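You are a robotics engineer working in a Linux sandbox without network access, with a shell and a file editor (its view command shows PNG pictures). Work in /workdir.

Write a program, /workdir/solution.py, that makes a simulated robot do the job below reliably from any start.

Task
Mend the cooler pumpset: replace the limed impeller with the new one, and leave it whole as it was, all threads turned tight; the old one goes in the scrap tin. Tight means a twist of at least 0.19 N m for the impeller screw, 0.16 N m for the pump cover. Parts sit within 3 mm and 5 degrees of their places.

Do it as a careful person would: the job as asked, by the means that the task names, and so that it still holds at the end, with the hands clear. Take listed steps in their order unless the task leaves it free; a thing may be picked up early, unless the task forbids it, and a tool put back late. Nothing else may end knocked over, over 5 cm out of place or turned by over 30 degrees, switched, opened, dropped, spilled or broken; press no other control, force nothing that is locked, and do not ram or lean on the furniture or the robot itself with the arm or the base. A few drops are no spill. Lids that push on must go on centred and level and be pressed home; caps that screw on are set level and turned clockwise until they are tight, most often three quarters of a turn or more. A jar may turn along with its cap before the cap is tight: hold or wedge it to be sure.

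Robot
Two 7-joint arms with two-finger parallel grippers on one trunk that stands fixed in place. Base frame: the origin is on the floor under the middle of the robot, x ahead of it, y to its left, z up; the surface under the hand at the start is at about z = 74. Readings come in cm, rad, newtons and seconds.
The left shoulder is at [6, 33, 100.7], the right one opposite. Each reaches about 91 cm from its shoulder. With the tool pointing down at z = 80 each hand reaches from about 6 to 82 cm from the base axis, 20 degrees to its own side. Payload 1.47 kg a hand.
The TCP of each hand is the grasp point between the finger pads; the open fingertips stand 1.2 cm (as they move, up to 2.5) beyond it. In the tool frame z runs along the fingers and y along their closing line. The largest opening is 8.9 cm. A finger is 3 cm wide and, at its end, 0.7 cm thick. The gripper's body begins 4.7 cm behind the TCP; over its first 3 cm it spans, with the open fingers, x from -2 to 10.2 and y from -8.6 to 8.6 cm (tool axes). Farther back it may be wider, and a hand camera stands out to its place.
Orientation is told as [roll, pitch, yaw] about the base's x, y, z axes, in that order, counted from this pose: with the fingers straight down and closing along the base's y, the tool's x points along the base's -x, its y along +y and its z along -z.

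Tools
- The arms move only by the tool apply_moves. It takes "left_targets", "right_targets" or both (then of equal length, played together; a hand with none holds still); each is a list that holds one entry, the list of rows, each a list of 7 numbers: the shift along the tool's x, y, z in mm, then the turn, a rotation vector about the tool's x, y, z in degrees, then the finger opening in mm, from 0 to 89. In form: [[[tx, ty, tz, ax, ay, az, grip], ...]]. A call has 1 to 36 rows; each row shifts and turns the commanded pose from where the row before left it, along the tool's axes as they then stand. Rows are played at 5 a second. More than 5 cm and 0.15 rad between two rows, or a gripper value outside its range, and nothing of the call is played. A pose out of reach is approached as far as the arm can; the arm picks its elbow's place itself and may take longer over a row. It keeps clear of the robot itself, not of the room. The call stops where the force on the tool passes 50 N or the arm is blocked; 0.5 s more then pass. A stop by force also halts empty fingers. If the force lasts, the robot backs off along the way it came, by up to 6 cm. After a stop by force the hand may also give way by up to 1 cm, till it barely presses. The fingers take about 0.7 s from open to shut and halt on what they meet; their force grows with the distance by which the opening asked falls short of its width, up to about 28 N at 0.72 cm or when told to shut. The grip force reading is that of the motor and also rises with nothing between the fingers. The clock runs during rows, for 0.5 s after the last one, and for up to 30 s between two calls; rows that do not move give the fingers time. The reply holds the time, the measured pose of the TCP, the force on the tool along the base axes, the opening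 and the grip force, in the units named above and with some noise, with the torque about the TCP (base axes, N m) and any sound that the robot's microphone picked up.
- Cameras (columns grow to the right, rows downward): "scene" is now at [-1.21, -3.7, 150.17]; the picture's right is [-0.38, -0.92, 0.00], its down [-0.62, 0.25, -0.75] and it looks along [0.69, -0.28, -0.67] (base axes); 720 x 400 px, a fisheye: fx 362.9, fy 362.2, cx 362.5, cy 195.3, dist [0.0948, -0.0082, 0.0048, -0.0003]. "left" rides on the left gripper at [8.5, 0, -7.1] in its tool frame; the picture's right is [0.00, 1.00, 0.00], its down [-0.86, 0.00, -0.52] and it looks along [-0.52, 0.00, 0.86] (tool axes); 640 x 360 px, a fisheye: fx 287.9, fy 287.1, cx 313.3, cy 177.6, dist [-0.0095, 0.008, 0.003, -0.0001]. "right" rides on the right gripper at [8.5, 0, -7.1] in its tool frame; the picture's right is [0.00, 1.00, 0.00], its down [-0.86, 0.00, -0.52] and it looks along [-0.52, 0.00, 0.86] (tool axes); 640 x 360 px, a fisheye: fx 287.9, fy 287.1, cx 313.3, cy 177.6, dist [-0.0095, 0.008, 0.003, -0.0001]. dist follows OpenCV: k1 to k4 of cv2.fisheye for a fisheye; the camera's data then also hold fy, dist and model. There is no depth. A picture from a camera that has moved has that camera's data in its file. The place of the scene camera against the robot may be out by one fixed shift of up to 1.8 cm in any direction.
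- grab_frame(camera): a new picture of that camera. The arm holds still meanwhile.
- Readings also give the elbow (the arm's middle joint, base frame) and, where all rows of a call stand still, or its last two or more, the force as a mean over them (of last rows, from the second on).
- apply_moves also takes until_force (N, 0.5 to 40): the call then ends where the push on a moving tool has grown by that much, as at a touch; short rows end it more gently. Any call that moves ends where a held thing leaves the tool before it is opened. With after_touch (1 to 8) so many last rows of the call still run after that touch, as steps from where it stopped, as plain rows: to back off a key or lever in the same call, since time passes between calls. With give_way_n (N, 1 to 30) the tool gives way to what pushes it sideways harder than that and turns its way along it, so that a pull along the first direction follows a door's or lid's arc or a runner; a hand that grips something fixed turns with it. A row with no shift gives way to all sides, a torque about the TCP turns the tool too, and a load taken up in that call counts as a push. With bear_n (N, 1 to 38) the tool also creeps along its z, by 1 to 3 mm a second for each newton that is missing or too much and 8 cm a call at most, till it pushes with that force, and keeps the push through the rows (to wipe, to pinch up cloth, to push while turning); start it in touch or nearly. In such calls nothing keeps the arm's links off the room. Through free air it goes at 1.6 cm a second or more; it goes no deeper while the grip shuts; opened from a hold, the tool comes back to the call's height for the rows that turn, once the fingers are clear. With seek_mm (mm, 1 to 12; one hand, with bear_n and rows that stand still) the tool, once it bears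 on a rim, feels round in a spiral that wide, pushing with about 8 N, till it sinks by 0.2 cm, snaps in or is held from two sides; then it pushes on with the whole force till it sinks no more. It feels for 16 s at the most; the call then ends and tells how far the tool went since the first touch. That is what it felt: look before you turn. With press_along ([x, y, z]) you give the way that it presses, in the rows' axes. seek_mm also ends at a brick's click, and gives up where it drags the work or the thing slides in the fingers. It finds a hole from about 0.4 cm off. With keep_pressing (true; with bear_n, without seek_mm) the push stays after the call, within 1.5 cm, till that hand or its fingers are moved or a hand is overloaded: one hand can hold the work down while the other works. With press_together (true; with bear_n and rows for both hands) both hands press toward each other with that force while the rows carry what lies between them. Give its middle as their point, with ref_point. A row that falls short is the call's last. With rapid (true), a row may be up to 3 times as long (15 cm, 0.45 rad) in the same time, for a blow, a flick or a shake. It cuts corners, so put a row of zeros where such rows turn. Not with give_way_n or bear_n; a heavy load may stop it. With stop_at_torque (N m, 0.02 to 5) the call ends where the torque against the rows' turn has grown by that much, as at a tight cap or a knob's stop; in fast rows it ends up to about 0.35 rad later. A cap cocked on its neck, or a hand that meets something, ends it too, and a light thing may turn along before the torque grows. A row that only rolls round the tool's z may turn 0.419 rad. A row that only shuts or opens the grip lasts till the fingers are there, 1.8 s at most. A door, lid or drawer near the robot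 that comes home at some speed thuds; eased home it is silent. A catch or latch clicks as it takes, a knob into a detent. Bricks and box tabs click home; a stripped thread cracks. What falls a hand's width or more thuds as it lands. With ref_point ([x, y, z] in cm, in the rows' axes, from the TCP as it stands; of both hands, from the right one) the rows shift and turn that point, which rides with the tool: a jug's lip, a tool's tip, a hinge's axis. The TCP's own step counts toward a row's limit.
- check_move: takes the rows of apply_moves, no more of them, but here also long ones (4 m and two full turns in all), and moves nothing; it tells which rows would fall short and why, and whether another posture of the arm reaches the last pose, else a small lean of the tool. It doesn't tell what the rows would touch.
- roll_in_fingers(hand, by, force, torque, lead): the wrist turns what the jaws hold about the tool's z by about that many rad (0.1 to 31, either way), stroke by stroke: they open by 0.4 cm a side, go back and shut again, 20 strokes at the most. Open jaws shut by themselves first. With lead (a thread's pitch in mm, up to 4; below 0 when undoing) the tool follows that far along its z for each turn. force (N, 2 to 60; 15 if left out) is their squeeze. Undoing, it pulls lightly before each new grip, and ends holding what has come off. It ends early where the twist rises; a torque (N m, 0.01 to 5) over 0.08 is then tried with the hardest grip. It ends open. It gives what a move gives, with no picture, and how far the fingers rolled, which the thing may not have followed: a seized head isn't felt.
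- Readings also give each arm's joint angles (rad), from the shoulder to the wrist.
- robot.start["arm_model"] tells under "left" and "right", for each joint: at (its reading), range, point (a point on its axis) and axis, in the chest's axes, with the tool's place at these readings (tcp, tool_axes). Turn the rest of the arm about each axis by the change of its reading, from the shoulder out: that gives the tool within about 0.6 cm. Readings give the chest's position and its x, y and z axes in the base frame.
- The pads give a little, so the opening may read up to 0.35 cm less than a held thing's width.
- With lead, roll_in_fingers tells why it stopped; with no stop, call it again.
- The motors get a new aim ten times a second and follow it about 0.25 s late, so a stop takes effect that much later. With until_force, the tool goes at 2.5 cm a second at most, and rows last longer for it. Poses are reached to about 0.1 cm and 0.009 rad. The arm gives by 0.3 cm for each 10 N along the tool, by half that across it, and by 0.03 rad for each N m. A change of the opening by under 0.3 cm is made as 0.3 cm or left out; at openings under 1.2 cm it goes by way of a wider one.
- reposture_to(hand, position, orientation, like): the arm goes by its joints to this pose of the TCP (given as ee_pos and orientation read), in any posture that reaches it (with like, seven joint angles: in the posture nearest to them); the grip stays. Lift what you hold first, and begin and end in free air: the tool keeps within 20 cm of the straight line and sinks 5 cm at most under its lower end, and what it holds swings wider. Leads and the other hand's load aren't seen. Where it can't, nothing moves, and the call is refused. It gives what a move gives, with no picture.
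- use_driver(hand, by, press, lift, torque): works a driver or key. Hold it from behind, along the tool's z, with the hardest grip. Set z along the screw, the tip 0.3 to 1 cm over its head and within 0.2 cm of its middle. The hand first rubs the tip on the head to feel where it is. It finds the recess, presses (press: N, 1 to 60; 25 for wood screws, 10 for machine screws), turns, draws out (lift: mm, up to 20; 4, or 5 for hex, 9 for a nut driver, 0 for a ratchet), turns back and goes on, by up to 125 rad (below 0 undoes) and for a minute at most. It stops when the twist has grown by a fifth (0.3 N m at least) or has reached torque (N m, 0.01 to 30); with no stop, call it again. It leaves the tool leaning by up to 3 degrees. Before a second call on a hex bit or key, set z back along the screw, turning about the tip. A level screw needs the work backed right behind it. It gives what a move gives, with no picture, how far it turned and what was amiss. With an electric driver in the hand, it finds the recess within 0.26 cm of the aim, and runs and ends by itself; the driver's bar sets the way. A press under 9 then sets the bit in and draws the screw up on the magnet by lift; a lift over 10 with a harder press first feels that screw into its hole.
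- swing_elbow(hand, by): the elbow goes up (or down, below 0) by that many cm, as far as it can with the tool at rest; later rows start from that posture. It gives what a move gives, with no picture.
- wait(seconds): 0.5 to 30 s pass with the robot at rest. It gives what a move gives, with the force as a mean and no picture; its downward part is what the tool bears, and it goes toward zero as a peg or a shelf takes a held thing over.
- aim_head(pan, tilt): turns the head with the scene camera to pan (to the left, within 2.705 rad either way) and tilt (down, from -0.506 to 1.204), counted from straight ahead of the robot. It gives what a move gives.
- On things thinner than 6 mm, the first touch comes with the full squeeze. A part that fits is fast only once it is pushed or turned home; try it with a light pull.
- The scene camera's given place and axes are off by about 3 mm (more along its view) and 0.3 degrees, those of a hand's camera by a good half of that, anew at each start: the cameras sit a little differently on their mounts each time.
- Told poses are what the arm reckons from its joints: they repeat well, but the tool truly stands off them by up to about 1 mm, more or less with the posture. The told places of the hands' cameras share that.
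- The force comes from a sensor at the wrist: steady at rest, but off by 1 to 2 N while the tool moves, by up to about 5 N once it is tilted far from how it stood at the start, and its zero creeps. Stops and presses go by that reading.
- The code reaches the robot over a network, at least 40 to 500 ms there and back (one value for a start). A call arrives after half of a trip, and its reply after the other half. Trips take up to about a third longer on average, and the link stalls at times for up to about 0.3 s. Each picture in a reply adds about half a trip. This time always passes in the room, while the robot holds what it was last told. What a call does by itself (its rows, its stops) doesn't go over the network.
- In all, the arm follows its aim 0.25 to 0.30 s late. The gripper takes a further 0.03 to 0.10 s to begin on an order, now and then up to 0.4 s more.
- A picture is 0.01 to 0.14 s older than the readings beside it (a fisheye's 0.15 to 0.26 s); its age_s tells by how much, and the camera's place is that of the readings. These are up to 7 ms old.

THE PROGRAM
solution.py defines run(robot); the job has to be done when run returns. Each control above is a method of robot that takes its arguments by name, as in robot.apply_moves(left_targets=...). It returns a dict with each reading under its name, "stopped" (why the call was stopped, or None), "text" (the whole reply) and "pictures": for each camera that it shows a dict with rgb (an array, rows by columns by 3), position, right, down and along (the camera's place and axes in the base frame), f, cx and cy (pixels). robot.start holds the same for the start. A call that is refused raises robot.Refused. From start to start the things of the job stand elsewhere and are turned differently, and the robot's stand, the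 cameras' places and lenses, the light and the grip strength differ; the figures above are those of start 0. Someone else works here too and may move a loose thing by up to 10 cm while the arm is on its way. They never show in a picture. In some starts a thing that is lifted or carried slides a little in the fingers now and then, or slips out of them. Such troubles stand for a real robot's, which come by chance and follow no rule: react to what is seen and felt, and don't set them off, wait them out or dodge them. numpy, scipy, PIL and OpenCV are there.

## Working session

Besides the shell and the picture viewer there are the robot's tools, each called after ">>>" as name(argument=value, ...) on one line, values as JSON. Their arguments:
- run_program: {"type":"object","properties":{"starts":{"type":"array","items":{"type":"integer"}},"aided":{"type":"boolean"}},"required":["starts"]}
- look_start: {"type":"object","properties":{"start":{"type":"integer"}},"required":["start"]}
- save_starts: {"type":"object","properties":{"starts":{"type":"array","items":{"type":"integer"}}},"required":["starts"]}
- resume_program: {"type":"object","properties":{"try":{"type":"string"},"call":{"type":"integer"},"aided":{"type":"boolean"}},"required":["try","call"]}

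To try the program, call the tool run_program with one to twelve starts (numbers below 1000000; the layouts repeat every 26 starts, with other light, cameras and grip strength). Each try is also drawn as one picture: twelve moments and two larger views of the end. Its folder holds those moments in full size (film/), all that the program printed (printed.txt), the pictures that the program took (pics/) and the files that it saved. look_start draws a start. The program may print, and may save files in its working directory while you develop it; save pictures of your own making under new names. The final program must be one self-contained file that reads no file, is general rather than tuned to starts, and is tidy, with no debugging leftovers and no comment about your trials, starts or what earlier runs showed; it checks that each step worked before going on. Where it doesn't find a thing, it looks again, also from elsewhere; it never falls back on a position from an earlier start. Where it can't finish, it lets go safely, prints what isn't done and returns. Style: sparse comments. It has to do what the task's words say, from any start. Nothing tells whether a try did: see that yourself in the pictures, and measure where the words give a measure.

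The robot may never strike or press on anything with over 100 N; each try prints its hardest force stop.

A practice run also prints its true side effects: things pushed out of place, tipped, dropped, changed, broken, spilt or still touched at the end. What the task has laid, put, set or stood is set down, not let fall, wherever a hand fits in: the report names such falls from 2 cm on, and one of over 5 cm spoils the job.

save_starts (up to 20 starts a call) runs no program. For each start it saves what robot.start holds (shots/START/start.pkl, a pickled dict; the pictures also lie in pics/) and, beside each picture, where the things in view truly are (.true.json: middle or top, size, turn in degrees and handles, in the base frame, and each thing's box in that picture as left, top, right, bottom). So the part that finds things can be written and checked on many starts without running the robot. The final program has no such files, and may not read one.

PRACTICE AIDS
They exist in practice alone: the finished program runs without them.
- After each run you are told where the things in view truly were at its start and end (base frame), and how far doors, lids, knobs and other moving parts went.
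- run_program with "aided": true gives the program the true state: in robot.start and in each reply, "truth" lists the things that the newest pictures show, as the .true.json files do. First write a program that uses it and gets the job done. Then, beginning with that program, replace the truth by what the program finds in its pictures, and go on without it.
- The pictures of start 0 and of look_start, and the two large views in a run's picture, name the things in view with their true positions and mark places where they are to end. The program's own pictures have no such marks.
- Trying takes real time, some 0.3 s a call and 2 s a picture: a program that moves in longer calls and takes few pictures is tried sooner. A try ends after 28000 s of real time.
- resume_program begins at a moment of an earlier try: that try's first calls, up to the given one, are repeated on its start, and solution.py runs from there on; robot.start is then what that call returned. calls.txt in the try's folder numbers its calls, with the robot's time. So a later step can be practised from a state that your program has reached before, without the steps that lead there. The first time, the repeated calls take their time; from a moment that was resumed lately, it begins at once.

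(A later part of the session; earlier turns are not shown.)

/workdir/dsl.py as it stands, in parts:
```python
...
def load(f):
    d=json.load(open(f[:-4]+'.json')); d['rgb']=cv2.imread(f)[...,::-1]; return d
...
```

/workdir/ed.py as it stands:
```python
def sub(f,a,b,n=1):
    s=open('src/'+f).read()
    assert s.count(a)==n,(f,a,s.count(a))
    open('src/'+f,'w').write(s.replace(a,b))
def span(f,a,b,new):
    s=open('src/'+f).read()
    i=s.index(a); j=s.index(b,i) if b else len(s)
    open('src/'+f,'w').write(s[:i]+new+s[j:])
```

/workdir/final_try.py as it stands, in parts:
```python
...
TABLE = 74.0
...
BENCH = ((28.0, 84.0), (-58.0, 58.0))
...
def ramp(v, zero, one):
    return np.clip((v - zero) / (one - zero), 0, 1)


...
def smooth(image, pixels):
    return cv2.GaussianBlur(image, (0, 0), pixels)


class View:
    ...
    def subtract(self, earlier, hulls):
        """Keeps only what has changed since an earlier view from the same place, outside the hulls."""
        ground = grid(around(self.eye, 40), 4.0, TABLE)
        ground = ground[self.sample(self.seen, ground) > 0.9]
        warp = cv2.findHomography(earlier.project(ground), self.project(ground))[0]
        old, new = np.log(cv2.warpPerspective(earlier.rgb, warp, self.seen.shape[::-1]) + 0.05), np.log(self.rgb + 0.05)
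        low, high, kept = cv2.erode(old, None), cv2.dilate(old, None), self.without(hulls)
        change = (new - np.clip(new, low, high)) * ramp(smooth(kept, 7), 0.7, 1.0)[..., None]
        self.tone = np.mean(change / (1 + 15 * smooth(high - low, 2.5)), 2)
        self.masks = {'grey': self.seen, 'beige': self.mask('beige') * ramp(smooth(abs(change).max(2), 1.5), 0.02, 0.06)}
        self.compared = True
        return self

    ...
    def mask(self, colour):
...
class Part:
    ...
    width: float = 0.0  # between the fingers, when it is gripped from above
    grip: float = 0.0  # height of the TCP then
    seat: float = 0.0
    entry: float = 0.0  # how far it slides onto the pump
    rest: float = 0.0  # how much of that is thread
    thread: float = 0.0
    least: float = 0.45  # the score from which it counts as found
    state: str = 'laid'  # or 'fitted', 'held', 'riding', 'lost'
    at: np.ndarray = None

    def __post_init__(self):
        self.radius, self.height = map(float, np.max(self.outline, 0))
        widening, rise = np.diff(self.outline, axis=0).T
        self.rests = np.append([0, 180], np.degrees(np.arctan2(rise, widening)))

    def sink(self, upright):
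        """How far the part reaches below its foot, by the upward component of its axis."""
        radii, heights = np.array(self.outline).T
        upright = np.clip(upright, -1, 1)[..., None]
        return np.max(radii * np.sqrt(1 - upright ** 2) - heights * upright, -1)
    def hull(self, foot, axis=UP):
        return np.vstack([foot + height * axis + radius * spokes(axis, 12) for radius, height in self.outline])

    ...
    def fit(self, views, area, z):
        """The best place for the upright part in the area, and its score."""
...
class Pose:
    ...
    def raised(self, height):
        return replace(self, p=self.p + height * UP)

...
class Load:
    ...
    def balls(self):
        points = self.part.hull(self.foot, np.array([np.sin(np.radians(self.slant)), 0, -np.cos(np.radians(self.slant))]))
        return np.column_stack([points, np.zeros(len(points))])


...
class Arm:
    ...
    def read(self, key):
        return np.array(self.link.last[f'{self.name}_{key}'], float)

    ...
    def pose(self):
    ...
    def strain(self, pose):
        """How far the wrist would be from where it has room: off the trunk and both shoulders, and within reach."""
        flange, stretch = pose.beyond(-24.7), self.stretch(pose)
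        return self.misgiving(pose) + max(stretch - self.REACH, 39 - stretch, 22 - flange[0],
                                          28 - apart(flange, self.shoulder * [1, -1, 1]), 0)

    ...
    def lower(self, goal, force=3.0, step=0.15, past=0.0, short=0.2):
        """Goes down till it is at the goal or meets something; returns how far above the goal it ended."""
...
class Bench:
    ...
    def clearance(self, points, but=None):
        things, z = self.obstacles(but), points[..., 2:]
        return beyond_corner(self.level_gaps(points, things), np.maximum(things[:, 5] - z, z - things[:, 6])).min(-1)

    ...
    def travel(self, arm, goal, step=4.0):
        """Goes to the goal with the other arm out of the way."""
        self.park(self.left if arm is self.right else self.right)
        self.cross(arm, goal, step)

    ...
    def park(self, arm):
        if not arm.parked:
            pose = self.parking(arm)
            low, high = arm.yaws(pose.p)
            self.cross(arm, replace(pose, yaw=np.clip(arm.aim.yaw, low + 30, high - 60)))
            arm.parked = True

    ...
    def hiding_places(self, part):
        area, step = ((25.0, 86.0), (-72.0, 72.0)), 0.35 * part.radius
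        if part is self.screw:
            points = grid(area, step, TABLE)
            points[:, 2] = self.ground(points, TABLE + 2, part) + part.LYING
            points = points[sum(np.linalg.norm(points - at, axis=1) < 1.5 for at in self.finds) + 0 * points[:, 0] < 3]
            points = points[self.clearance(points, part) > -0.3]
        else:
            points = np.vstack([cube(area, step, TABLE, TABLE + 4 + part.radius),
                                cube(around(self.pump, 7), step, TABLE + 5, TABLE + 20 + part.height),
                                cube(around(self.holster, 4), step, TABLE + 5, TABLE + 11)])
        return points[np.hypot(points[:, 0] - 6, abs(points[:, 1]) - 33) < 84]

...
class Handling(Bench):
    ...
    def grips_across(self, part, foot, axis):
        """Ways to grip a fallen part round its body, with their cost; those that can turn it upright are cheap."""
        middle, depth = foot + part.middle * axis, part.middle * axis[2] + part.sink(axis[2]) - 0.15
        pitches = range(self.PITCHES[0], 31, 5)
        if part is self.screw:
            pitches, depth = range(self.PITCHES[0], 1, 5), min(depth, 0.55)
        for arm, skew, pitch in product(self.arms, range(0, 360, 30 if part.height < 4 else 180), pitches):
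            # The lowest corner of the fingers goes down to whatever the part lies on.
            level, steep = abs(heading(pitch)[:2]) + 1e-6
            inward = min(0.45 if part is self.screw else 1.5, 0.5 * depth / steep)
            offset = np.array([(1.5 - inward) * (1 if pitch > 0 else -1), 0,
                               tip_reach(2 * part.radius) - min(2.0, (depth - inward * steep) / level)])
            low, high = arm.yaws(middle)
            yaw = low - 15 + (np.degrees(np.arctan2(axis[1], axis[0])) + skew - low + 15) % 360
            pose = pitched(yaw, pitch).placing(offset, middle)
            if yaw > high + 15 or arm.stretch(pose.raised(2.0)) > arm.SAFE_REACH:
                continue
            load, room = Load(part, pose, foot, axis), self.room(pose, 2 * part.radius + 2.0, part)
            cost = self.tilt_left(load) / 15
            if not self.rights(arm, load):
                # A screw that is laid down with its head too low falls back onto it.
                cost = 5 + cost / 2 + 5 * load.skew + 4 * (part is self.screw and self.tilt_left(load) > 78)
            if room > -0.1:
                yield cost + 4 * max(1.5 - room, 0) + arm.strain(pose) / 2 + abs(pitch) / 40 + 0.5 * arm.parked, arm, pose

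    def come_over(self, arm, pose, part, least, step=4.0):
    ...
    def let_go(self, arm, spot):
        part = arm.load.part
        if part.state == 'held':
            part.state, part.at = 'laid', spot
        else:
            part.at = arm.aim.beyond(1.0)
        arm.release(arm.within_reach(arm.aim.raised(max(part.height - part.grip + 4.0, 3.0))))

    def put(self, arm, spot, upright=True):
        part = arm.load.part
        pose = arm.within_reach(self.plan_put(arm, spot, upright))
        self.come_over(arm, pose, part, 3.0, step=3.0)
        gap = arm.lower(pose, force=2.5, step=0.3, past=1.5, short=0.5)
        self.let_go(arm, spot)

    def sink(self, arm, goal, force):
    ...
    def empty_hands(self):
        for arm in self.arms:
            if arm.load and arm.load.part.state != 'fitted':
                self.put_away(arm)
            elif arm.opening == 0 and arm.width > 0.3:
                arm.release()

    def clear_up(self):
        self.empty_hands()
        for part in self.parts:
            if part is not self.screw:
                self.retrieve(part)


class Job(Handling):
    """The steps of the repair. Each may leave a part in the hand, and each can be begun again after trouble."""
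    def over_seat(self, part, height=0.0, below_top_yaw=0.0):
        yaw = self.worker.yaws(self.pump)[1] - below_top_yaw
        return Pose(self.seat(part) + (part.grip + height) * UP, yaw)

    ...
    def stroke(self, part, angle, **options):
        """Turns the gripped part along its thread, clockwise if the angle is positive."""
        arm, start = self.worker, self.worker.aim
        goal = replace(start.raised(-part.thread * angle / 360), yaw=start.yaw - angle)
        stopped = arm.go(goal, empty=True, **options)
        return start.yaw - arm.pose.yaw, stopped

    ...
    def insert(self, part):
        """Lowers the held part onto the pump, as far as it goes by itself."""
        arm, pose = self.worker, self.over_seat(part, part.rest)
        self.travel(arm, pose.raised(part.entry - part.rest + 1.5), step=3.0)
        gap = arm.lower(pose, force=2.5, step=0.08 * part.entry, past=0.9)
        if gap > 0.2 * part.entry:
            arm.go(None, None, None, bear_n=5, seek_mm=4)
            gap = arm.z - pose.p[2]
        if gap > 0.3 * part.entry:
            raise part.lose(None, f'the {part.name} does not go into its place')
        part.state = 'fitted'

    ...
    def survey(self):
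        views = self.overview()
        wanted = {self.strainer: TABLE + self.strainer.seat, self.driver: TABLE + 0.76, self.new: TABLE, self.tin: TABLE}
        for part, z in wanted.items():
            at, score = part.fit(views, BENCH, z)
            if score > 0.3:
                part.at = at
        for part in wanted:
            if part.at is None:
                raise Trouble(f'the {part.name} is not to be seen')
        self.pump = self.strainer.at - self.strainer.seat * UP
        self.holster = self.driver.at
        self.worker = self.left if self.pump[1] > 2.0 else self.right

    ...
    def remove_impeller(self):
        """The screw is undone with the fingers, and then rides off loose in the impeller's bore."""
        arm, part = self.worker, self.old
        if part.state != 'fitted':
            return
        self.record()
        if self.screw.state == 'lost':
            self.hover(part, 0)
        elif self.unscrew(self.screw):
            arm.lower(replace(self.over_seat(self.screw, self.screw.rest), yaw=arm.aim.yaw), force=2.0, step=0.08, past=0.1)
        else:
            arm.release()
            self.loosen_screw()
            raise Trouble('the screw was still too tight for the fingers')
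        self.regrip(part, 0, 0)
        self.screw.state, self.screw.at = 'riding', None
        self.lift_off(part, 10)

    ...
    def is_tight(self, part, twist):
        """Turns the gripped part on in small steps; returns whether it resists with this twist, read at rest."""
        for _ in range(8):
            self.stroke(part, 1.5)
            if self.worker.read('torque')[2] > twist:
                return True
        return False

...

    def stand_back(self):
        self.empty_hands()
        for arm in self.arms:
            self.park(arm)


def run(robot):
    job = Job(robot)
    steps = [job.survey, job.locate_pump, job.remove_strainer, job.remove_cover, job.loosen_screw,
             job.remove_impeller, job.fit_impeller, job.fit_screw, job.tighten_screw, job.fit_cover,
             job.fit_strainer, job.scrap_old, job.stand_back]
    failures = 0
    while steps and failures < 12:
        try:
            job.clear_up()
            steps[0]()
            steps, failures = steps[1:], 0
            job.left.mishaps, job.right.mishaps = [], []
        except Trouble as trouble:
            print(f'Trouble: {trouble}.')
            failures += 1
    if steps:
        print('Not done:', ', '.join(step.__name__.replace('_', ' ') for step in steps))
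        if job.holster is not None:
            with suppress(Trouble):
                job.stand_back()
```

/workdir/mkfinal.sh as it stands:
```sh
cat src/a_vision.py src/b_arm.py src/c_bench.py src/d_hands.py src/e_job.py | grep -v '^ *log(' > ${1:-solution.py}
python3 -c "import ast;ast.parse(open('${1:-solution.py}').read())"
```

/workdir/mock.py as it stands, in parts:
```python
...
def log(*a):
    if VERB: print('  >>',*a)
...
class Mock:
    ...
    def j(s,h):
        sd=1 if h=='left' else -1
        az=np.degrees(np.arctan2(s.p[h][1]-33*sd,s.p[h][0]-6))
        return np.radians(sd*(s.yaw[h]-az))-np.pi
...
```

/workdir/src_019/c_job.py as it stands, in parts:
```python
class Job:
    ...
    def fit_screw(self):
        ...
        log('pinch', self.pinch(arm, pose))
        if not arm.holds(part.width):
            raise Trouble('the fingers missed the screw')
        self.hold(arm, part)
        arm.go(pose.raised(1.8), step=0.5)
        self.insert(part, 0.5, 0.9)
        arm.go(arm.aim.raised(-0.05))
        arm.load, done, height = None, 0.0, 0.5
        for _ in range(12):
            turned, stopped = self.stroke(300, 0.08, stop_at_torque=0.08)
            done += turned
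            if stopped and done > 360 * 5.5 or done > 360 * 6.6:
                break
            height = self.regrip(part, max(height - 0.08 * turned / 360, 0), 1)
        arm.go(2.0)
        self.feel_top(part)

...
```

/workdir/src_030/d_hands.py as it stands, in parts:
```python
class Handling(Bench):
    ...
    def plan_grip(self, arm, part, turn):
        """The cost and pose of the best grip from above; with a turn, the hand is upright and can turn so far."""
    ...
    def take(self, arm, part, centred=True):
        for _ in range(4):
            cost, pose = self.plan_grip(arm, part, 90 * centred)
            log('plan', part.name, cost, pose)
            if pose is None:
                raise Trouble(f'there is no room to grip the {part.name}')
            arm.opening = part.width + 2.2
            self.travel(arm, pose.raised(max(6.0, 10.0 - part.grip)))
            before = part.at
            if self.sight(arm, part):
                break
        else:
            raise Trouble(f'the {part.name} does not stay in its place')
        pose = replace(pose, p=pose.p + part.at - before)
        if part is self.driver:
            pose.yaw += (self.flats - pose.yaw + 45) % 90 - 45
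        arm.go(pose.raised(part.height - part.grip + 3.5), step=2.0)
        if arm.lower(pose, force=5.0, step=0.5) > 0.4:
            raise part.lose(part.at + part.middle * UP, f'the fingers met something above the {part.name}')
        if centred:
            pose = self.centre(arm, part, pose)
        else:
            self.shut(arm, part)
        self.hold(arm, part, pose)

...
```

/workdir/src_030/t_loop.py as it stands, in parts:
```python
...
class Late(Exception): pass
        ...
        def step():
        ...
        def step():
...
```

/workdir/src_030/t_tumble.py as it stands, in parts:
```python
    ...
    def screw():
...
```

View /workdir/v/str.png

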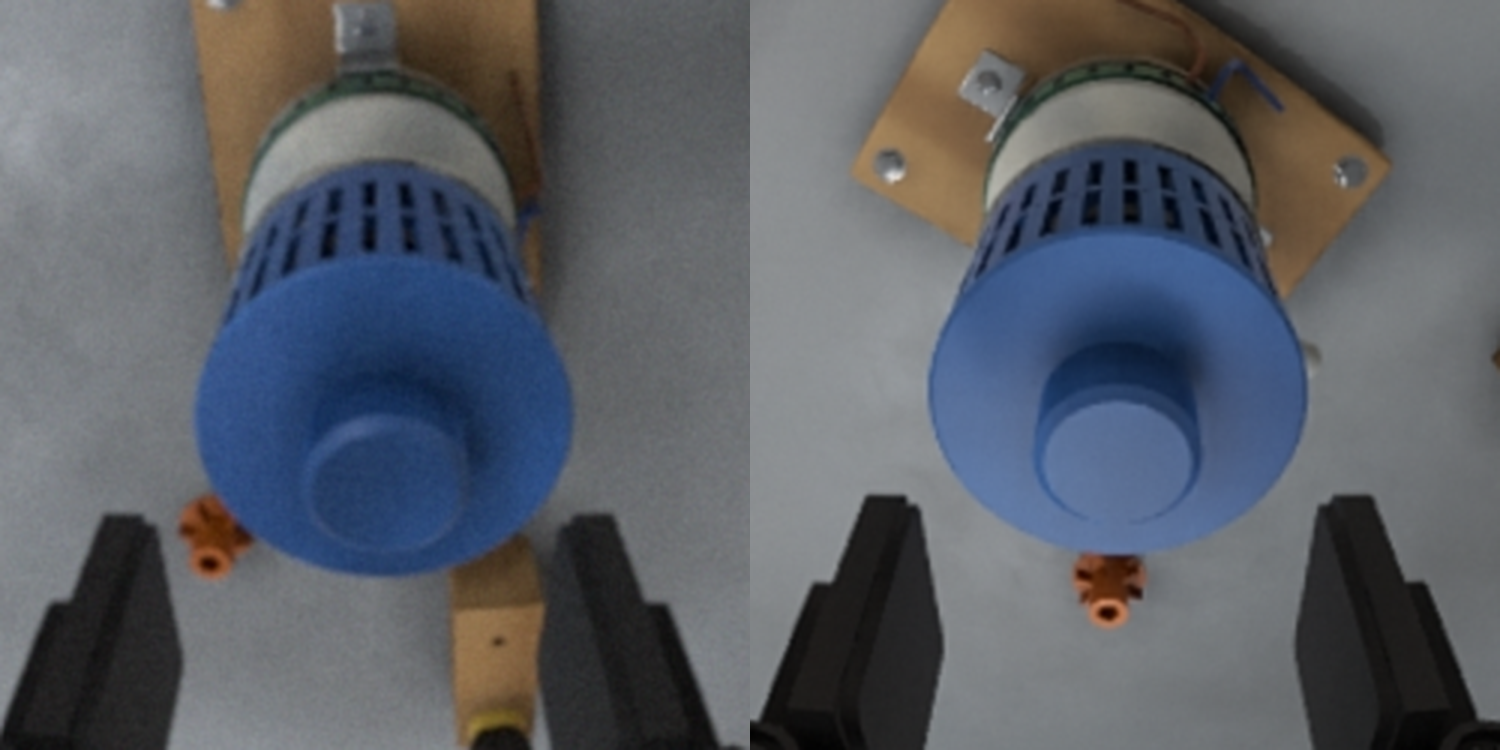

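```bash
cd /workdir && python3 - <<'EOF'
from ed import *
sub('a_vision.py',"""        self.masks = {'grey': self.seen, 'beige': self.mask('beige') * ramp(smooth(abs(change).max(2), 1.5), 0.02, 0.06)}
""","""        changed = ramp(smooth(abs(change).max(2), 1.5), 0.02, 0.06)
        self.masks = {'grey': self.seen, 'beige': self.mask('beige') * changed}
""")
sub('a_vision.py',"""    at: np.ndarray = None

    def __post_init__""","""    at: np.ndarray = None
    turned: float = 0.0  # by the hands, about the vertical

    def __post_init__""")
sub('b_arm.py',"""        points = self.part.hull(self.foot, np.array([np.sin(np.radians(self.slant)), 0, -np.cos(np.radians(self.slant))]))
""","""        slant = np.radians(self.slant)
        points = self.part.hull(self.foot, np.array([np.sin(slant), 0, -np.cos(slant)]))
""")
sub('c_bench.py',"""            points = points[sum(np.linalg.norm(points - at, axis=1) < 1.5 for at in self.finds) + 0 * points[:, 0] < 3]
            points = points[self.clearance(points, part) > -0.3]
""","""            visits = np.linalg.norm(points[:, None] - np.reshape(self.finds, (-1, 3)), axis=2) < 1.5
            points = points[(visits.sum(1) < 3) & (self.clearance(points, part) > -0.3)]
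""")
sub('d_hands.py',"""                yield cost + 4 * max(1.5 - room, 0) + arm.strain(pose) / 2 + abs(pitch) / 40 + 0.5 * arm.parked, arm, pose
""","""                cost += 4 * max(1.5 - room, 0) + arm.strain(pose) / 2 + abs(pitch) / 40 + 0.5 * arm.parked
                yield cost, arm, pose
""")
sub('d_hands.py',"""        part = arm.load.part
        if part.state == 'held':
            part.state, part.at = 'laid', spot
""","""        part = arm.load.part
        part.turned += arm.aim.yaw - arm.load.yaw
        if part.state == 'held':
            part.state, part.at = 'laid', spot
""")
sub('d_hands.py',"""        gap = arm.lower(pose, force=2.5, step=0.3, past=1.5, short=0.5)
        log('put', part.name, spot, gap)
""","""        arm.lower(pose, force=2.5, step=0.3, past=1.5, short=0.5)
        log('put', part.name, spot, arm.z - pose.p[2])
""")
sub('e_job.py',"""        wanted = {self.strainer: TABLE + self.strainer.seat, self.driver: TABLE + 0.76, self.new: TABLE, self.tin: TABLE}
        for part, z in wanted.items():
            at, score = part.fit(views, BENCH, z)
""","""        wanted = {self.strainer: self.strainer.seat, self.driver: 0.76, self.new: 0.0, self.tin: 0.0}
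        for part, height in wanted.items():
            at, score = part.fit(views, BENCH, TABLE + height)
""")
sub('e_job.py',"""            arm.lower(replace(self.over_seat(self.screw, self.screw.rest), yaw=arm.aim.yaw), force=2.0, step=0.08, past=0.1)
""","""            resting = replace(self.over_seat(self.screw, self.screw.rest), yaw=arm.aim.yaw)
            arm.lower(resting, force=2.0, step=0.08, past=0.1)
""")
sub('e_job.py',"""        arm, pose = self.worker, self.over_seat(part, part.rest)
        self.travel(arm, pose.raised(part.entry""","""        arm, pose = self.worker, self.over_seat(part, part.rest)
        if part is self.strainer:
            # It goes back turned as it came off.
            pose.yaw -= min((pose.yaw - arm.load.yaw + part.turned + 15) % 360 - 15, 300)
        self.travel(arm, pose.raised(part.entry""")
sub('e_job.py',"""        for _ in range(8):
            self.stroke(part, 1.5)
""","""        for _ in range(12):
            self.stroke(part, 1.0)
""")
span('e_job.py',"""    def stand_back(self):""",None,'''    def stand_back(self):
        self.empty_hands()
        for arm in self.arms:
            self.park(arm)

    def attempt(self, step):
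        """Does a step, getting back whatever has fallen before each new try; returns whether it was done."""
        for _ in range(12):
            try:
                self.clear_up()
                log('STEP', step.__name__)
                step()
            except Trouble as trouble:
                print(f'Trouble: {trouble}.')
                log('TROUBLE', trouble)
            else:
                self.left.mishaps, self.right.mishaps = [], []
                return True
        return False

    def give_up(self):
        if self.holster is not None:
            for _ in range(3):
                with suppress(Trouble):
                    self.stand_back()


def run(robot):
    job = Job(robot)
    steps = [job.survey, job.locate_pump, job.remove_strainer, job.remove_cover, job.loosen_screw,
             job.remove_impeller, job.fit_impeller, job.fit_screw, job.tighten_screw, job.fit_cover,
             job.fit_strainer, job.scrap_old, job.stand_back]
    while steps and job.attempt(steps[0]):
        del steps[0]
    if steps:
        job.give_up()
        print('Not done:', ', '.join(step.__name__.replace('_', ' ') for step in steps))
    else:
        print('The pumpset is mended, and the limed impeller is in the scrap tin.')
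''')
EOF
sh mkfinal.sh final_try.py; awk 'length>120{print FILENAME": "FNR": "length}' final_try.py
python3 - <<'EOF'
import ast
src=open('/workdir/final_try.py').read(); t=ast.parse(src)
# unused locals / unused methods / names
for f in ast.walk(t):
    if isinstance(f,ast.FunctionDef):
        st={n.id for n in ast.walk(f) if isinstance(n,ast.Name) and isinstance(n.ctx,ast.Store)}|{a.arg for a in f.args.args}
        ld={n.id for n in ast.walk(f) if isinstance(n,ast.Name) and isinstance(n.ctx,ast.Load)}
        u=st-ld-{'_','self'}
        if u: print('unused',f.name,u)
import re
for f in ast.walk(t):
    if isinstance(f,(ast.FunctionDef,ast.ClassDef)) and not f.name.startswith('__') and len(re.findall(r'\b'+f.name+r'\b',src))<2: print('never used',f.name)
for a in set(re.findall(r'self\.(\w+)',src)):
    if len(re.findall(r'\b'+a+r'\b',src))<2: print('attr once',a)
EOF
sed -n 30,200p mock.py; time python3 mock.py 2>&1 | tail -30
```

```text
unused locate {'count'}
unused take {'cost'}
            rows=kw[h+'_targets'][0]; assert 1<=len(rows)<=36
            for r in rows:
                a=np.radians(r[3:6]); lim=0.419 if np.hypot(*a[:2])<1e-6 and np.linalg.norm(r[:3])<3 else 0.15
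                assert np.linalg.norm(r[:3])<=50 and np.linalg.norm(a)<=lim and 0<=r[6]<=89,r
                s.p[h]=s.p[h]+s.R[h]@np.array(r[:3])/10; s.R[h]=s.R[h]@Rotation.from_rotvec(a).as_matrix()
                y=np.degrees(np.arctan2(-s.R[h][0,1],s.R[h][1,1])); s.yaw[h]=y+360*round((s.yaw[h]-y)/360)
                s.w[h]=r[6]/10 if r[6]>0 else 0.31
                arm=getattr(JOB,h); z=s.R[h][:,2]; b=arm.shoulder-(s.p[h]-24.7*z)
                s.worst=max(s.worst,np.linalg.norm(b-7.6*unit(b-z*(b@z)))); s.j7=max(s.j7,abs(s.j(h)))
            if VERB: print(h[0],len(rows),s.p[h],round(s.yaw[h]),'tilt %.1f'%np.degrees(np.arccos(-s.R[h][2,2].clip(-1,1))),round(s.w[h],2),{k:v for k,v in kw.items() if 'targets' not in k})
        s.t+=0.2*len(rows)+0.8
        r=s.rep()
        return r
    def reposture_to(s,hand,position,orientation,like):
        s.p[hand]=np.array(position); s.R[hand]=Rotation.from_euler('xyz',orientation).as_matrix()*[-1,1,-1]; y=np.degrees(orientation[2]); sd=1 if hand=='left' else -1; w=np.degrees(np.arctan2(position[1]-33*sd,position[0]-6))+sd*np.degrees(like[6]+np.pi); s.yaw[hand]=y+360*round((w-y)/360); s.t+=3; return s.rep()
    def aim_head(s,**k): return s.rep()
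    def grab_frame(s,camera): s.pics+=1; return {'pictures':s.d['pictures']}
    def use_driver(s,**k): s.t+=25; return dict(s.rep(),turned=k['by'],stopped='the twist has grown' if k['by']>0 else None)
Arm.holds=lambda s,w:True
Arm.check_load=lambda s:None
View.__init__=lambda *a:None
View.mask=lambda *a:None
View.sample=lambda s,m,p:-np.real(np.exp(1j*np.linspace(0,2*np.pi,72,endpoint=False))**4)[None]
def fit(self,views,area,z):
    if self.at is not None: return self.at.copy(),0.9
    return np.array([*TR[self.name][:2],z]),0.9
Part.fit=fit
Job.is_free=lambda s,p: p is not s.strainer
_ft=Job.feel_top
def ft(s,p):
    try: _ft(s,p)
    except Trouble: p.state='fitted'
    return 0.0
Job.feel_top=ft
Job.pinch=lambda s,a,p:(a.go(p,0.0),0.0)[1]
_st=Job.stroke
def st(s,p,a,**o):
    t,_=_st(s,p,a,**o); return t,(a==140 or p is s.screw)
Job.stroke=st
_fs=Job.free_spot
def fs(s,*a,**k):
    p=_fs(s,*a,**k); s.spots.append((int(p[0]),int(p[1]))); return p
Job.free_spot=fs
ji=Job.__init__
def init(self,r):
    global JOB; JOB=self; ji(self,r); self.spots=[]
Job.__init__=init
for s in ([int(sys.argv[1])] if VERB else range(26)):
    d=pickle.load(open(f'shots/{s}/start.pkl','rb'))
    T={}
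    for c in ['scene','left','right']:
        for t in json.load(open(f'shots/{s}/pics/000_{c}.true.json'))['things']: T[t['name']]=t
    c=np.array(T['pump strainer']['centre'])
    TR={'strainer':c,'new impeller':T['new impeller']['centre'],'screwdriver':c+[4,-27,0],'scrap tin':T['kpump scrap']['top']}
    M=Mock(d)
    try: run(M); e=''
    except Trouble as t: e=t
    print(s,np.int32(TR['new impeller'][:2]),JOB.spots,'t %.0f calls %d pics %d stretch %.2f j7 %.2f'%(M.t,M.n,M.pics,M.worst,M.j7),e)
The pumpset is mended, and the limed impeller is in the scrap tin.
11 [ 49 -18] [(58, -28), (50, -8), (52, 4)] t 573 calls 182 pics 18 stretch 64.21 j7 2.62 
The pumpset is mended, and the limed impeller is in the scrap tin.
12 [ 70 -17] [(56, -22), (50, -8), (50, 4)] t 567 calls 179 pics 18 stretch 64.30 j7 2.62 
The pumpset is mended, and the limed impeller is in the scrap tin.
13 [ 77 -19] [(58, -28), (50, -10), (52, 4), (40, 4)] t 598 calls 190 pics 19 stretch 64.37 j7 2.62 
The pumpset is mended, and the limed impeller is in the scrap tin.
14 [ 56 -22] [(50, -8), (58, -34), (46, 4)] t 568 calls 179 pics 18 stretch 64.30 j7 2.62 
The pumpset is mended, and the limed impeller is in the scrap tin.
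15 [ 56 -28] [(50, -10), (58, -40), (44, 2)] t 577 calls 182 pics 18 stretch 64.21 j7 2.62 
The pumpset is mended, and the limed impeller is in the scrap tin.
16 [47 -6] [(50, 8), (56, 46), (36, -8)] t 574 calls 180 pics 18 stretch 64.30 j7 2.62 
The pumpset is mended, and the limed impeller is in the scrap tin.
17 [ 57 -18] [(58, -30), (52, -8), (56, 4)] t 579 calls 182 pics 18 stretch 64.40 j7 2.88 
The pumpset is mended, and the limed impeller is in the scrap tin.
18 [ 51 -24] [(50, -8), (58, -34), (50, 6)] t 576 calls 182 pics 18 stretch 64.39 j7 2.62 
The pumpset is mended, and the limed impeller is in the scrap tin.
19 [ 54 -11] [(58, -28), (58, -42), (50, 0), (50, 12)] t 596 calls 189 pics 19 stretch 64.40 j7 2.62 
The pumpset is mended, and the limed impeller is in the scrap tin.
20 [50 -6] [(58, -18), (58, -32), (50, 6)] t 575 calls 182 pics 18 stretch 64.39 j7 2.62 
The pumpset is mended, and the limed impeller is in the scrap tin.
21 [ 70 -23] [(58, -28), (50, -10), (52, 4)] t 574 calls 182 pics 18 stretch 64.21 j7 2.62 
The pumpset is mended, and the limed impeller is in the scrap tin.
22 [ 72 -18] [(56, -22), (50, -8), (50, 4)] t 568 calls 179 pics 18 stretch 64.30 j7 2.62 
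The pumpset is mended, and the limed impeller is in the scrap tin.
23 [ 71 -21] [(58, -28), (50, -10), (52, 4), (40, 4)] t 597 calls 189 pics 19 stretch 64.36 j7 2.62 
The pumpset is mended, and the limed impeller is in the scrap tin.
24 [ 38 -13] [(58, -18), (50, -8), (50, 4)] t 575 calls 182 pics 18 stretch 64.39 j7 2.62 
The pumpset is mended, and the limed impeller is in the scrap tin.
25 [50 -6] [(58, -28), (58, -42), (52, 4)] t 573 calls 182 pics 18 stretch 64.21 j7 2.62 
real	1m28.763s
user	1m24.007s
sys	0m0.139s
```

```bash
cd /workdir && python3 - <<'EOF'
from ed import *
import pickle
d=pickle.load(open('shots/0/start.pkl','rb'))
m=d['arm_model']['right']
print([j['range'] for j in m['joints']] if 'joints' in m else m)
sub('d_hands.py',"""            cost, pose = self.plan_grip(arm, part, 90 * centred)
            log('plan', part.name, cost, pose)
""","""            pose = self.plan_grip(arm, part, 90 * centred)[1]
            log('plan', part.name, pose)
""")
sub('e_job.py',"""        if self.holster is not None:
            for _ in range(3):
                with suppress(Trouble):
                    self.stand_back()
""","""        if self.holster is None:
            return
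        for _ in range(3):
            with suppress(Trouble):
                self.stand_back()
                return
""")
EOF
for a in "driver 12" "screw,old 12"; do timeout 280 python3 mock3.py $a 2>&1 | tail -6; done; cat mock3.py | head -60
```

```text
{'at': [1.07966, -0.53128, -0.40719, 2.03366, -0.20211, 1.60221, -2.42496], 'range': [[-3.05433, 3.05433], [-2.02458, 2.05949], [-3.05433, 3.05433], [-0.05236, 3.15905], [-3.05433, 3.05433], [-1.65806, 3.10669], [-3.05433, 3.05433]], 'point': [[6.0, -33.0, 0.0], [6.0, -33.0, 0.0], [-1.0, -46.09, 25.26], [2.79, -43.4, 27.7], [29.44, -22.23, 36.36], [29.44, -22.23, 36.36], [35.16, -17.24, 26.66]], 'axis': [[0.0, 0.0, 1.0], [-0.8818, 0.4716, 0.0], [-0.2389, -0.4467, 0.8622], [-0.6487, 0.7342, 0.2006], [0.7532, 0.657, 0.0312], [-0.6573, 0.7536, 0.0], [-0.0003, -0.0002, -1.0]], 'slides': [False, False, False, False, False, False, False], 'tcp': [35.16, -17.24, 11.68], 'tool_axes': [[-1.0, -0.0006, 0.0003], [-0.0006, 1.0, -0.0002], [-0.0003, -0.0002, -1.0]]}
23 driver 83 [ -0.7 -24.9   0. ] ax [ 0.3 -0.9] shover -7 [ -0. -13.] t0 | GRIP 0 1s
4 driver 83 [-12.4   3.8   0. ] ax [-0.7  0.7] GRIP 3 0s
11 driver 83 [7.8 7.9 0. ] ax [-0.6  0.8] shovel -4 [-9.  9.] t40 | GRIP 0 4s
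17 driver 83 [-10.3   6.7   0. ] ax [ 0.9 -0.5] GRIP 7 0s
25 driver 83 [  6.  -11.3   0. ] ax [-0.2  1. ] GRIP 7 0s
21 driver 83 [11.9 -1.6  0. ] ax [0.8 0.6] GRIP 8 0s
6 old 0 [ 2.5 -7.9  1.8] ax [0. 0.] shover -3 [-13.   0.] t14 | shover -7 [ -5. -12.] t27 | shover -10 [-4.  2.] t14 | shovel -10 [4. 2.] t14 | shover -10 [-3.  3.] t14 36s
20 old 110 [-10.2 -13.5   0. ] ax [ 0.2 -0.9] GRIP 11 0s
20 old 110 [5.3 5.2 1.8] ax [0.  0.9] GRIP 8 0s
17 old 110 [-13.7   7.1   0. ] ax [-0.4 -0.8] GRIP 12 0s
3 old 110 [1.9 7.7 1.8] ax [-0.8  0.5] GRIP 13 0s
0 old 110 [-7.6  6.   0. ] ax [-0.3  0.9] shovel -4 [-8.  0.] t14 | GRIP 1 4s
# shove/grip planners on parts lying against things
import sys,time
names=sys.argv[1].split(','); N=int(sys.argv[2]); sys.argv=sys.argv[:1]
exec(open('mock.py').read().split("for s in ([int")[0])
rng=np.random.default_rng(2)
TILTS={'screw':(61,61,180),'cover':(90,125,180,0),'strainer':(90,0),'driver':(83,),'old':(110,0)}
for name in names:
  for k in range(N):
    s=int(rng.integers(26))
    d=pickle.load(open(f'shots/{s}/start.pkl','rb')); T={}
    for c in ['scene','left','right']:
        for t in json.load(open(f'shots/{s}/pics/000_{c}.true.json'))['things']: T[t['name']]=t
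    c=np.array(T['pump strainer']['centre'])
    TR={'strainer':c,'new impeller':T['new impeller']['centre'],'screwdriver':c+[4,-27,0],'scrap tin':T['kpump scrap']['top']}
    M=Mock(d); job=Job(M); job.survey(); part=getattr(job,name); tilt=rng.choice(TILTS[name])
    for q in (job.strainer,job.cover): q.at=job.free_spot([job.worker],alone=True); q.state='laid'
    if name=='screw': job.old.at=job.free_spot(job.arms); job.old.state='laid'; job.new.state='fitted'
    part.state,part.at='lost',job.pump+50
    onboard=name in('screw','old') and rng.random()<0.3
    while True:
        p=job.pump+[rng.uniform(-14,14),rng.uniform(-34 if name=='driver' else -16,16),1.8*onboard]
        axis=np.sin(np.radians(tilt))*heading(rng.uniform(0,360))+np.cos(np.radians(tilt))*UP
        foot=p+part.sink(axis[2])*UP-part.middle*axis*[1,1,0]
        body=part.hull(foot,axis); body=np.vstack([body,(body+body.mean(0))/2,body.mean(0)])
        cl=job.clearance(body+0.3*UP*onboard*0,part) if not onboard else job.clearance(body+[0,0,1.5],part)
        if 0<cl.min()<(0.5 if not onboard else 9) and abs(job.ground(p,p[2]+1,part)-p[2])<.1: break
    out=[]; t0=time.time()
    for r in range(5):
        part.at=foot+part.middle*axis
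        if axis[2]>0.99 and name!='screw':
            cost=min(job.plan_grip(a,Part(**{**{f:getattr(part,f) for f in ('name','outline','look','middle','width','grip')},'at':foot}),0)[0] for a in job.arms)*2
        else: cost=min((g[0] for g in job.grips_across(part,foot,axis)),default=99)
        if cost<=17: out.append('GRIP %.0f'%cost); break
        c2,arm,pose,stroke=min(job.shoves(part,foot,axis),key=lambda w:w[0],default=[None]*4)
        if arm is None: out.append('STUCK(%.0f)'%cost); break
        foot=foot+stroke-unit(stroke); arm.mishaps.append(pose)
        if name=='screw': axis=np.sin(np.radians(61))*-unit(stroke)+np.cos(np.radians(61))*UP
        mid=foot+part.middle*axis; foot[2]=job.ground(mid,mid[2],part)+part.sink(axis[2])
        out.append('shove%s %.0f %s t%d'%(arm.name[0],c2,stroke[:2].round(),np.linalg.norm(pose.tilt)))
    print(s,name,tilt,(p-job.pump).round(1),'ax',axis[:2].round(1),' | '.join(out),'%.0fs'%(time.time()-t0),flush=True)
```

```bash
cd /workdir && sh mkfinal.sh && cp -r src src_031 && cp solution.py final_031.py && grep -c "log(\b" solution.py; grep -n "log(\|truth\|open(" solution.py; wc -l solution.py; python3 -c "import solution"
```

```text
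2
70:        self.tone, self.masks, self.compared = np.log(self.rgb.mean(2) + 0.05), {}, False
96:        old, new = np.log(cv2.warpPerspective(earlier.rgb, warp, self.seen.shape[::-1]) + 0.05), np.log(self.rgb + 0.05)
1574 solution.py
```

>>> run_program(starts=[414,415,416,417,418,419,420,421,422,423,424,425])

```text
start 414: the program ran to its end; ended at 872 s after 296 calls; force stops 0; side effects: none; picture: runs/031_start414/film.png
truly, at the start (base frame, cm): new impeller middle [38.5, -13.6, 75.4], turned 10.0 degrees; pump cover middle [65.0, 0.0, 90.6], turned -90.0 degrees; pump strainer middle [65.0, 0.0, 91.3], turned -90.0 degrees; kpump scrap top [69.0, 19.2, 74.4], turned -57.0 degrees
truly, at the end (base frame, cm): pump strainer middle [65.0, 0.0, 91.3], turned -92.0 degrees; limed impeller middle [70.0, 16.4, 75.8], turned -106.0 degrees; kpump scrap top [69.0, 19.2, 74.4], turned -57.0 degrees; stubby screwdriver middle [69.4, -27.0, 79.5], turned -3.0 degrees
Trouble: the screw has not run in.
The pumpset is mended, and the limed impeller is in the scrap tin.

start 415: the program ran to its end; ended at 666 s after 243 calls; force stops 0; side effects: none; picture: runs/031_start415/film.png
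truly, at the start (base frame, cm): new impeller middle [50.1, -6.8, 75.4], turned -2.0 degrees; pump cover middle [65.0, -10.0, 90.6], turned -90.0 degrees; pump strainer middle [65.0, -10.0, 91.3], turned -90.0 degrees; kpump scrap top [71.2, 12.4, 74.4], turned -100.0 degrees
truly, at the end (base frame, cm): pump strainer middle [65.0, -10.0, 91.3], turned -90.0 degrees; limed impeller middle [71.2, 11.6, 75.8], turned -129.0 degrees; kpump scrap top [71.2, 12.4, 74.4], turned -100.0 degrees; stubby screwdriver middle [69.4, -36.9, 79.5], turned -2.0 degrees
The pumpset is mended, and the limed impeller is in the scrap tin.

start 416: the program ran to its end; ended at 675 s after 244 calls; force stops 0; side effects: none; picture: runs/031_start416/film.png
truly, at the start (base frame, cm): new impeller middle [43.8, -19.0, 75.4], turned -116.0 degrees; pump cover middle [65.0, -5.0, 90.6], turned -90.0 degrees; pump strainer middle [65.0, -5.0, 91.3], turned -90.0 degrees; kpump scrap top [58.8, 13.2, 74.4], turned -75.0 degrees; stubby screwdriver middle [69.0, -31.6, 79.5], turned 90.0 degrees
truly, at the end (base frame, cm): pump cover middle [65.0, -5.0, 90.6], turned 99.0 degrees; pump strainer middle [65.0, -5.0, 91.3], turned -91.0 degrees; limed impeller middle [58.8, 11.8, 75.8], turned -116.0 degrees; kpump scrap top [58.8, 13.2, 74.4], turned -75.0 degrees; stubby screwdriver middle [69.4, -31.9, 79.5], turned 10.0 degrees
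The pumpset is mended, and the limed impeller is in the scrap tin.

start 417: the program ran to its end; ended at 1362 s after 387 calls; force stops 1, the hardest at 50 N; side effects: none; picture: runs/031_start417/film.png
truly, at the start (base frame, cm): new impeller middle [47.8, -23.1, 75.4], turned 95.0 degrees; pump cover middle [65.0, -10.0, 90.6], turned -90.0 degrees; pump strainer middle [65.0, -10.0, 91.3], turned -90.0 degrees; kpump scrap top [60.7, 18.5, 74.4], turned -53.0 degrees
truly, at the end (base frame, cm): pump strainer middle [65.0, -10.0, 91.3], turned -90.0 degrees; limed impeller middle [61.2, 17.3, 75.8], turned -101.0 degrees; kpump scrap top [60.7, 18.5, 74.4], turned -53.0 degrees; stubby screwdriver middle [68.6, -36.9, 79.5], turned 180.0 degrees
Trouble: the screw was still too tight for the fingers.
Trouble: the screwdriver has slid in the fingers.
Trouble: the screw did not come tight.
Trouble: the screwdriver is not where it was.
The pumpset is mended, and the limed impeller is in the scrap tin.

start 418: the program ran to its end; ended at 865 s after 273 calls; force stops 0; side effects: none; picture: runs/031_start418/film.png
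truly, at the start (base frame, cm): new impeller middle [51.7, -17.9, 75.4], turned 44.0 degrees; pump cover middle [65.0, 0.0, 90.6], turned -90.0 degrees; pump strainer middle [65.0, 0.0, 91.3], turned -90.0 degrees; kpump scrap top [69.0, 30.1, 74.4], turned -95.0 degrees
truly, at the end (base frame, cm): pump strainer middle [65.0, 0.0, 91.3], turned -89.0 degrees; limed impeller middle [70.0, 31.1, 75.8], turned -113.0 degrees; kpump scrap top [69.0, 30.1, 74.4], turned -95.0 degrees; stubby screwdriver middle [68.6, -27.0, 79.5], turned 176.0 degrees; scrap tin middle [69.0, 30.1, 75.6], turned -95.0 degrees
Trouble: the screwdriver does not turn the screw.
The pumpset is mended, and the limed impeller is in the scrap tin.

start 419: the program ran to its end; ended at 783 s after 267 calls; force stops 0; side effects: none; picture: runs/031_start419/film.png
truly, at the start (base frame, cm): new impeller middle [52.9, -19.2, 75.4], turned -167.0 degrees; pump cover middle [65.0, -5.0, 90.6], turned -90.0 degrees; pump strainer middle [65.0, -5.0, 91.3], turned -90.0 degrees; kpump scrap top [58.0, 20.9, 74.4], turned -107.0 degrees
truly, at the end (base frame, cm): pump strainer middle [65.0, -5.0, 91.3], turned -89.0 degrees; limed impeller middle [58.9, 23.7, 75.8], turned -103.0 degrees; kpump scrap top [58.0, 20.9, 74.4], turned -107.0 degrees; stubby screwdriver middle [68.7, -31.9, 79.5], turned 176.0 degrees; scrap tin middle [58.0, 20.9, 75.6], turned -107.0 degrees
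Trouble: the fingers missed the cover.
The pumpset is mended, and the limed impeller is in the scrap tin.

start 420: the program ran to its end; ended at 853 s after 288 calls; force stops 0; side effects: none; picture: runs/031_start420/film.png
truly, at the start (base frame, cm): new impeller middle [51.9, 1.9, 75.4], turned 11.0 degrees; pump cover middle [65.0, 5.0, 90.6], turned -90.0 degrees; pump strainer middle [65.0, 5.0, 91.3], turned -90.0 degrees; kpump scrap top [67.1, 35.4, 74.4], turned -121.0 degrees
truly, at the end (base frame, cm): pump strainer middle [65.0, 5.0, 91.3], turned -90.0 degrees; limed impeller middle [68.2, 37.0, 75.8], turned -153.0 degrees; kpump scrap top [67.1, 35.4, 74.4], turned -121.0 degrees; scrap tin middle [67.1, 35.4, 75.6], turned -121.0 degrees; stubby screwdriver middle [69.3, -22.0, 79.5], turned -1.0 degrees
Trouble: the screw was still too tight for the fingers.
The pumpset is mended, and the limed impeller is in the scrap tin.

start 421: the program ran to its end; ended at 695 s after 239 calls; force stops 0; side effects: none; picture: runs/031_start421/film.png
truly, at the start (base frame, cm): new impeller middle [45.4, -19.8, 75.4], turned -34.0 degrees; pump cover middle [65.0, -5.0, 90.6], turned -90.0 degrees; pump strainer middle [65.0, -5.0, 91.3], turned -90.0 degrees; kpump scrap top [62.9, 14.4, 74.4], turned -127.0 degrees
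truly, at the end (base frame, cm): pump strainer middle [65.0, -5.0, 91.3], turned -95.0 degrees; limed impeller middle [63.9, 16.1, 75.8], turned -103.0 degrees; kpump scrap top [62.9, 14.4, 74.4], turned -127.0 degrees; stubby screwdriver middle [69.0, -31.6, 79.5], turned 95.0 degrees
The pumpset is mended, and the limed impeller is in the scrap tin.

start 422: the program ran to its end; ended at 1086 s after 307 calls; force stops 0; side effects: none; picture: runs/031_start422/film.png
truly, at the start (base frame, cm): new impeller middle [60.6, -24.5, 75.4], turned 86.0 degrees; pump cover middle [65.0, -10.0, 90.6], turned -90.0 degrees; pump strainer middle [65.0, -10.0, 91.3], turned -90.0 degrees; kpump scrap top [57.6, 23.6, 74.4], turned -113.0 degrees
truly, at the end (base frame, cm): pump strainer middle [65.0, -10.0, 91.3], turned -90.0 degrees; limed impeller middle [58.2, 27.0, 75.8], turned -95.0 degrees; kpump scrap top [57.6, 23.6, 74.4], turned -113.0 degrees; stubby screwdriver middle [69.3, -37.0, 79.5], turned -1.0 degrees; scrap tin middle [57.6, 23.6, 75.6], turned -113.0 degrees
Trouble: the screwdriver has slid in the fingers.
Trouble: the screw was still too tight for the fingers.
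The pumpset is mended, and the limed impeller is in the scrap tin.

start 423: the program ran to its end; ended at 802 s after 273 calls; force stops 0; side effects: none; picture: runs/031_start423/film.png
truly, at the start (base frame, cm): new impeller middle [59.7, -23.3, 75.4], turned -57.0 degrees; pump cover middle [65.0, -10.0, 90.6], turned -90.0 degrees; pump strainer middle [65.0, -10.0, 91.3], turned -90.0 degrees; kpump scrap top [65.3, 20.6, 74.4], turned -98.0 degrees; stubby screwdriver middle [69.0, -36.6, 79.5], turned 90.0 degrees
truly, at the end (base frame, cm): pump cover middle [65.0, -10.0, 90.6], turned -109.0 degrees; pump strainer middle [65.0, -10.0, 91.3], turned -89.0 degrees; limed impeller middle [65.7, 22.0, 75.8], turned -131.0 degrees; kpump scrap top [65.3, 20.6, 74.4], turned -98.0 degrees; stubby screwdriver middle [69.3, -37.0, 79.5], turned -4.0 degrees; scrap tin middle [65.3, 20.6, 75.6], turned -98.0 degrees
Trouble: the screw was still too tight for the fingers.
The pumpset is mended, and the limed impeller is in the scrap tin.

start 424: the program ran to its end; ended at 974 s after 283 calls; force stops 0; side effects: none; picture: runs/031_start424/film.png
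truly, at the start (base frame, cm): new impeller middle [76.9, -12.1, 75.4], turned 62.0 degrees; pump cover middle [65.0, -5.0, 90.6], turned -90.0 degrees; pump strainer middle [65.0, -5.0, 91.3], turned -90.0 degrees; kpump scrap top [73.0, 18.1, 74.4], turned -83.0 degrees
truly, at the end (base frame, cm): pump strainer middle [65.0, -5.0, 91.3], turned -91.0 degrees; limed impeller middle [73.4, 18.7, 75.8], turned -133.0 degrees; kpump scrap top [73.0, 18.1, 74.4], turned -83.0 degrees; stubby screwdriver middle [69.0, -31.6, 79.5], turned 101.0 degrees
Trouble: the screwdriver does not turn the screw.
The pumpset is mended, and the limed impeller is in the scrap tin.

start 425: the program ran to its end; ended at 720 s after 267 calls; force stops 0; side effects: none; picture: runs/031_start425/film.png
truly, at the start (base frame, cm): new impeller middle [53.0, -20.1, 75.4], turned -168.0 degrees; pump cover middle [65.0, 0.0, 90.6], turned -90.0 degrees; pump strainer middle [65.0, 0.0, 91.3], turned -90.0 degrees; kpump scrap top [74.1, 22.4, 74.4], turned -123.0 degrees
truly, at the end (base frame, cm): pump strainer middle [65.0, 0.0, 91.3], turned -90.0 degrees; limed impeller middle [74.8, 23.6, 75.8], turned -138.0 degrees; kpump scrap top [74.1, 22.4, 74.4], turned -123.0 degrees; stubby screwdriver middle [69.3, -27.0, 79.5], turned -5.0 degrees
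Trouble: the fingers missed the cover.
The pumpset is mended, and the limed impeller is in the scrap tin.
```

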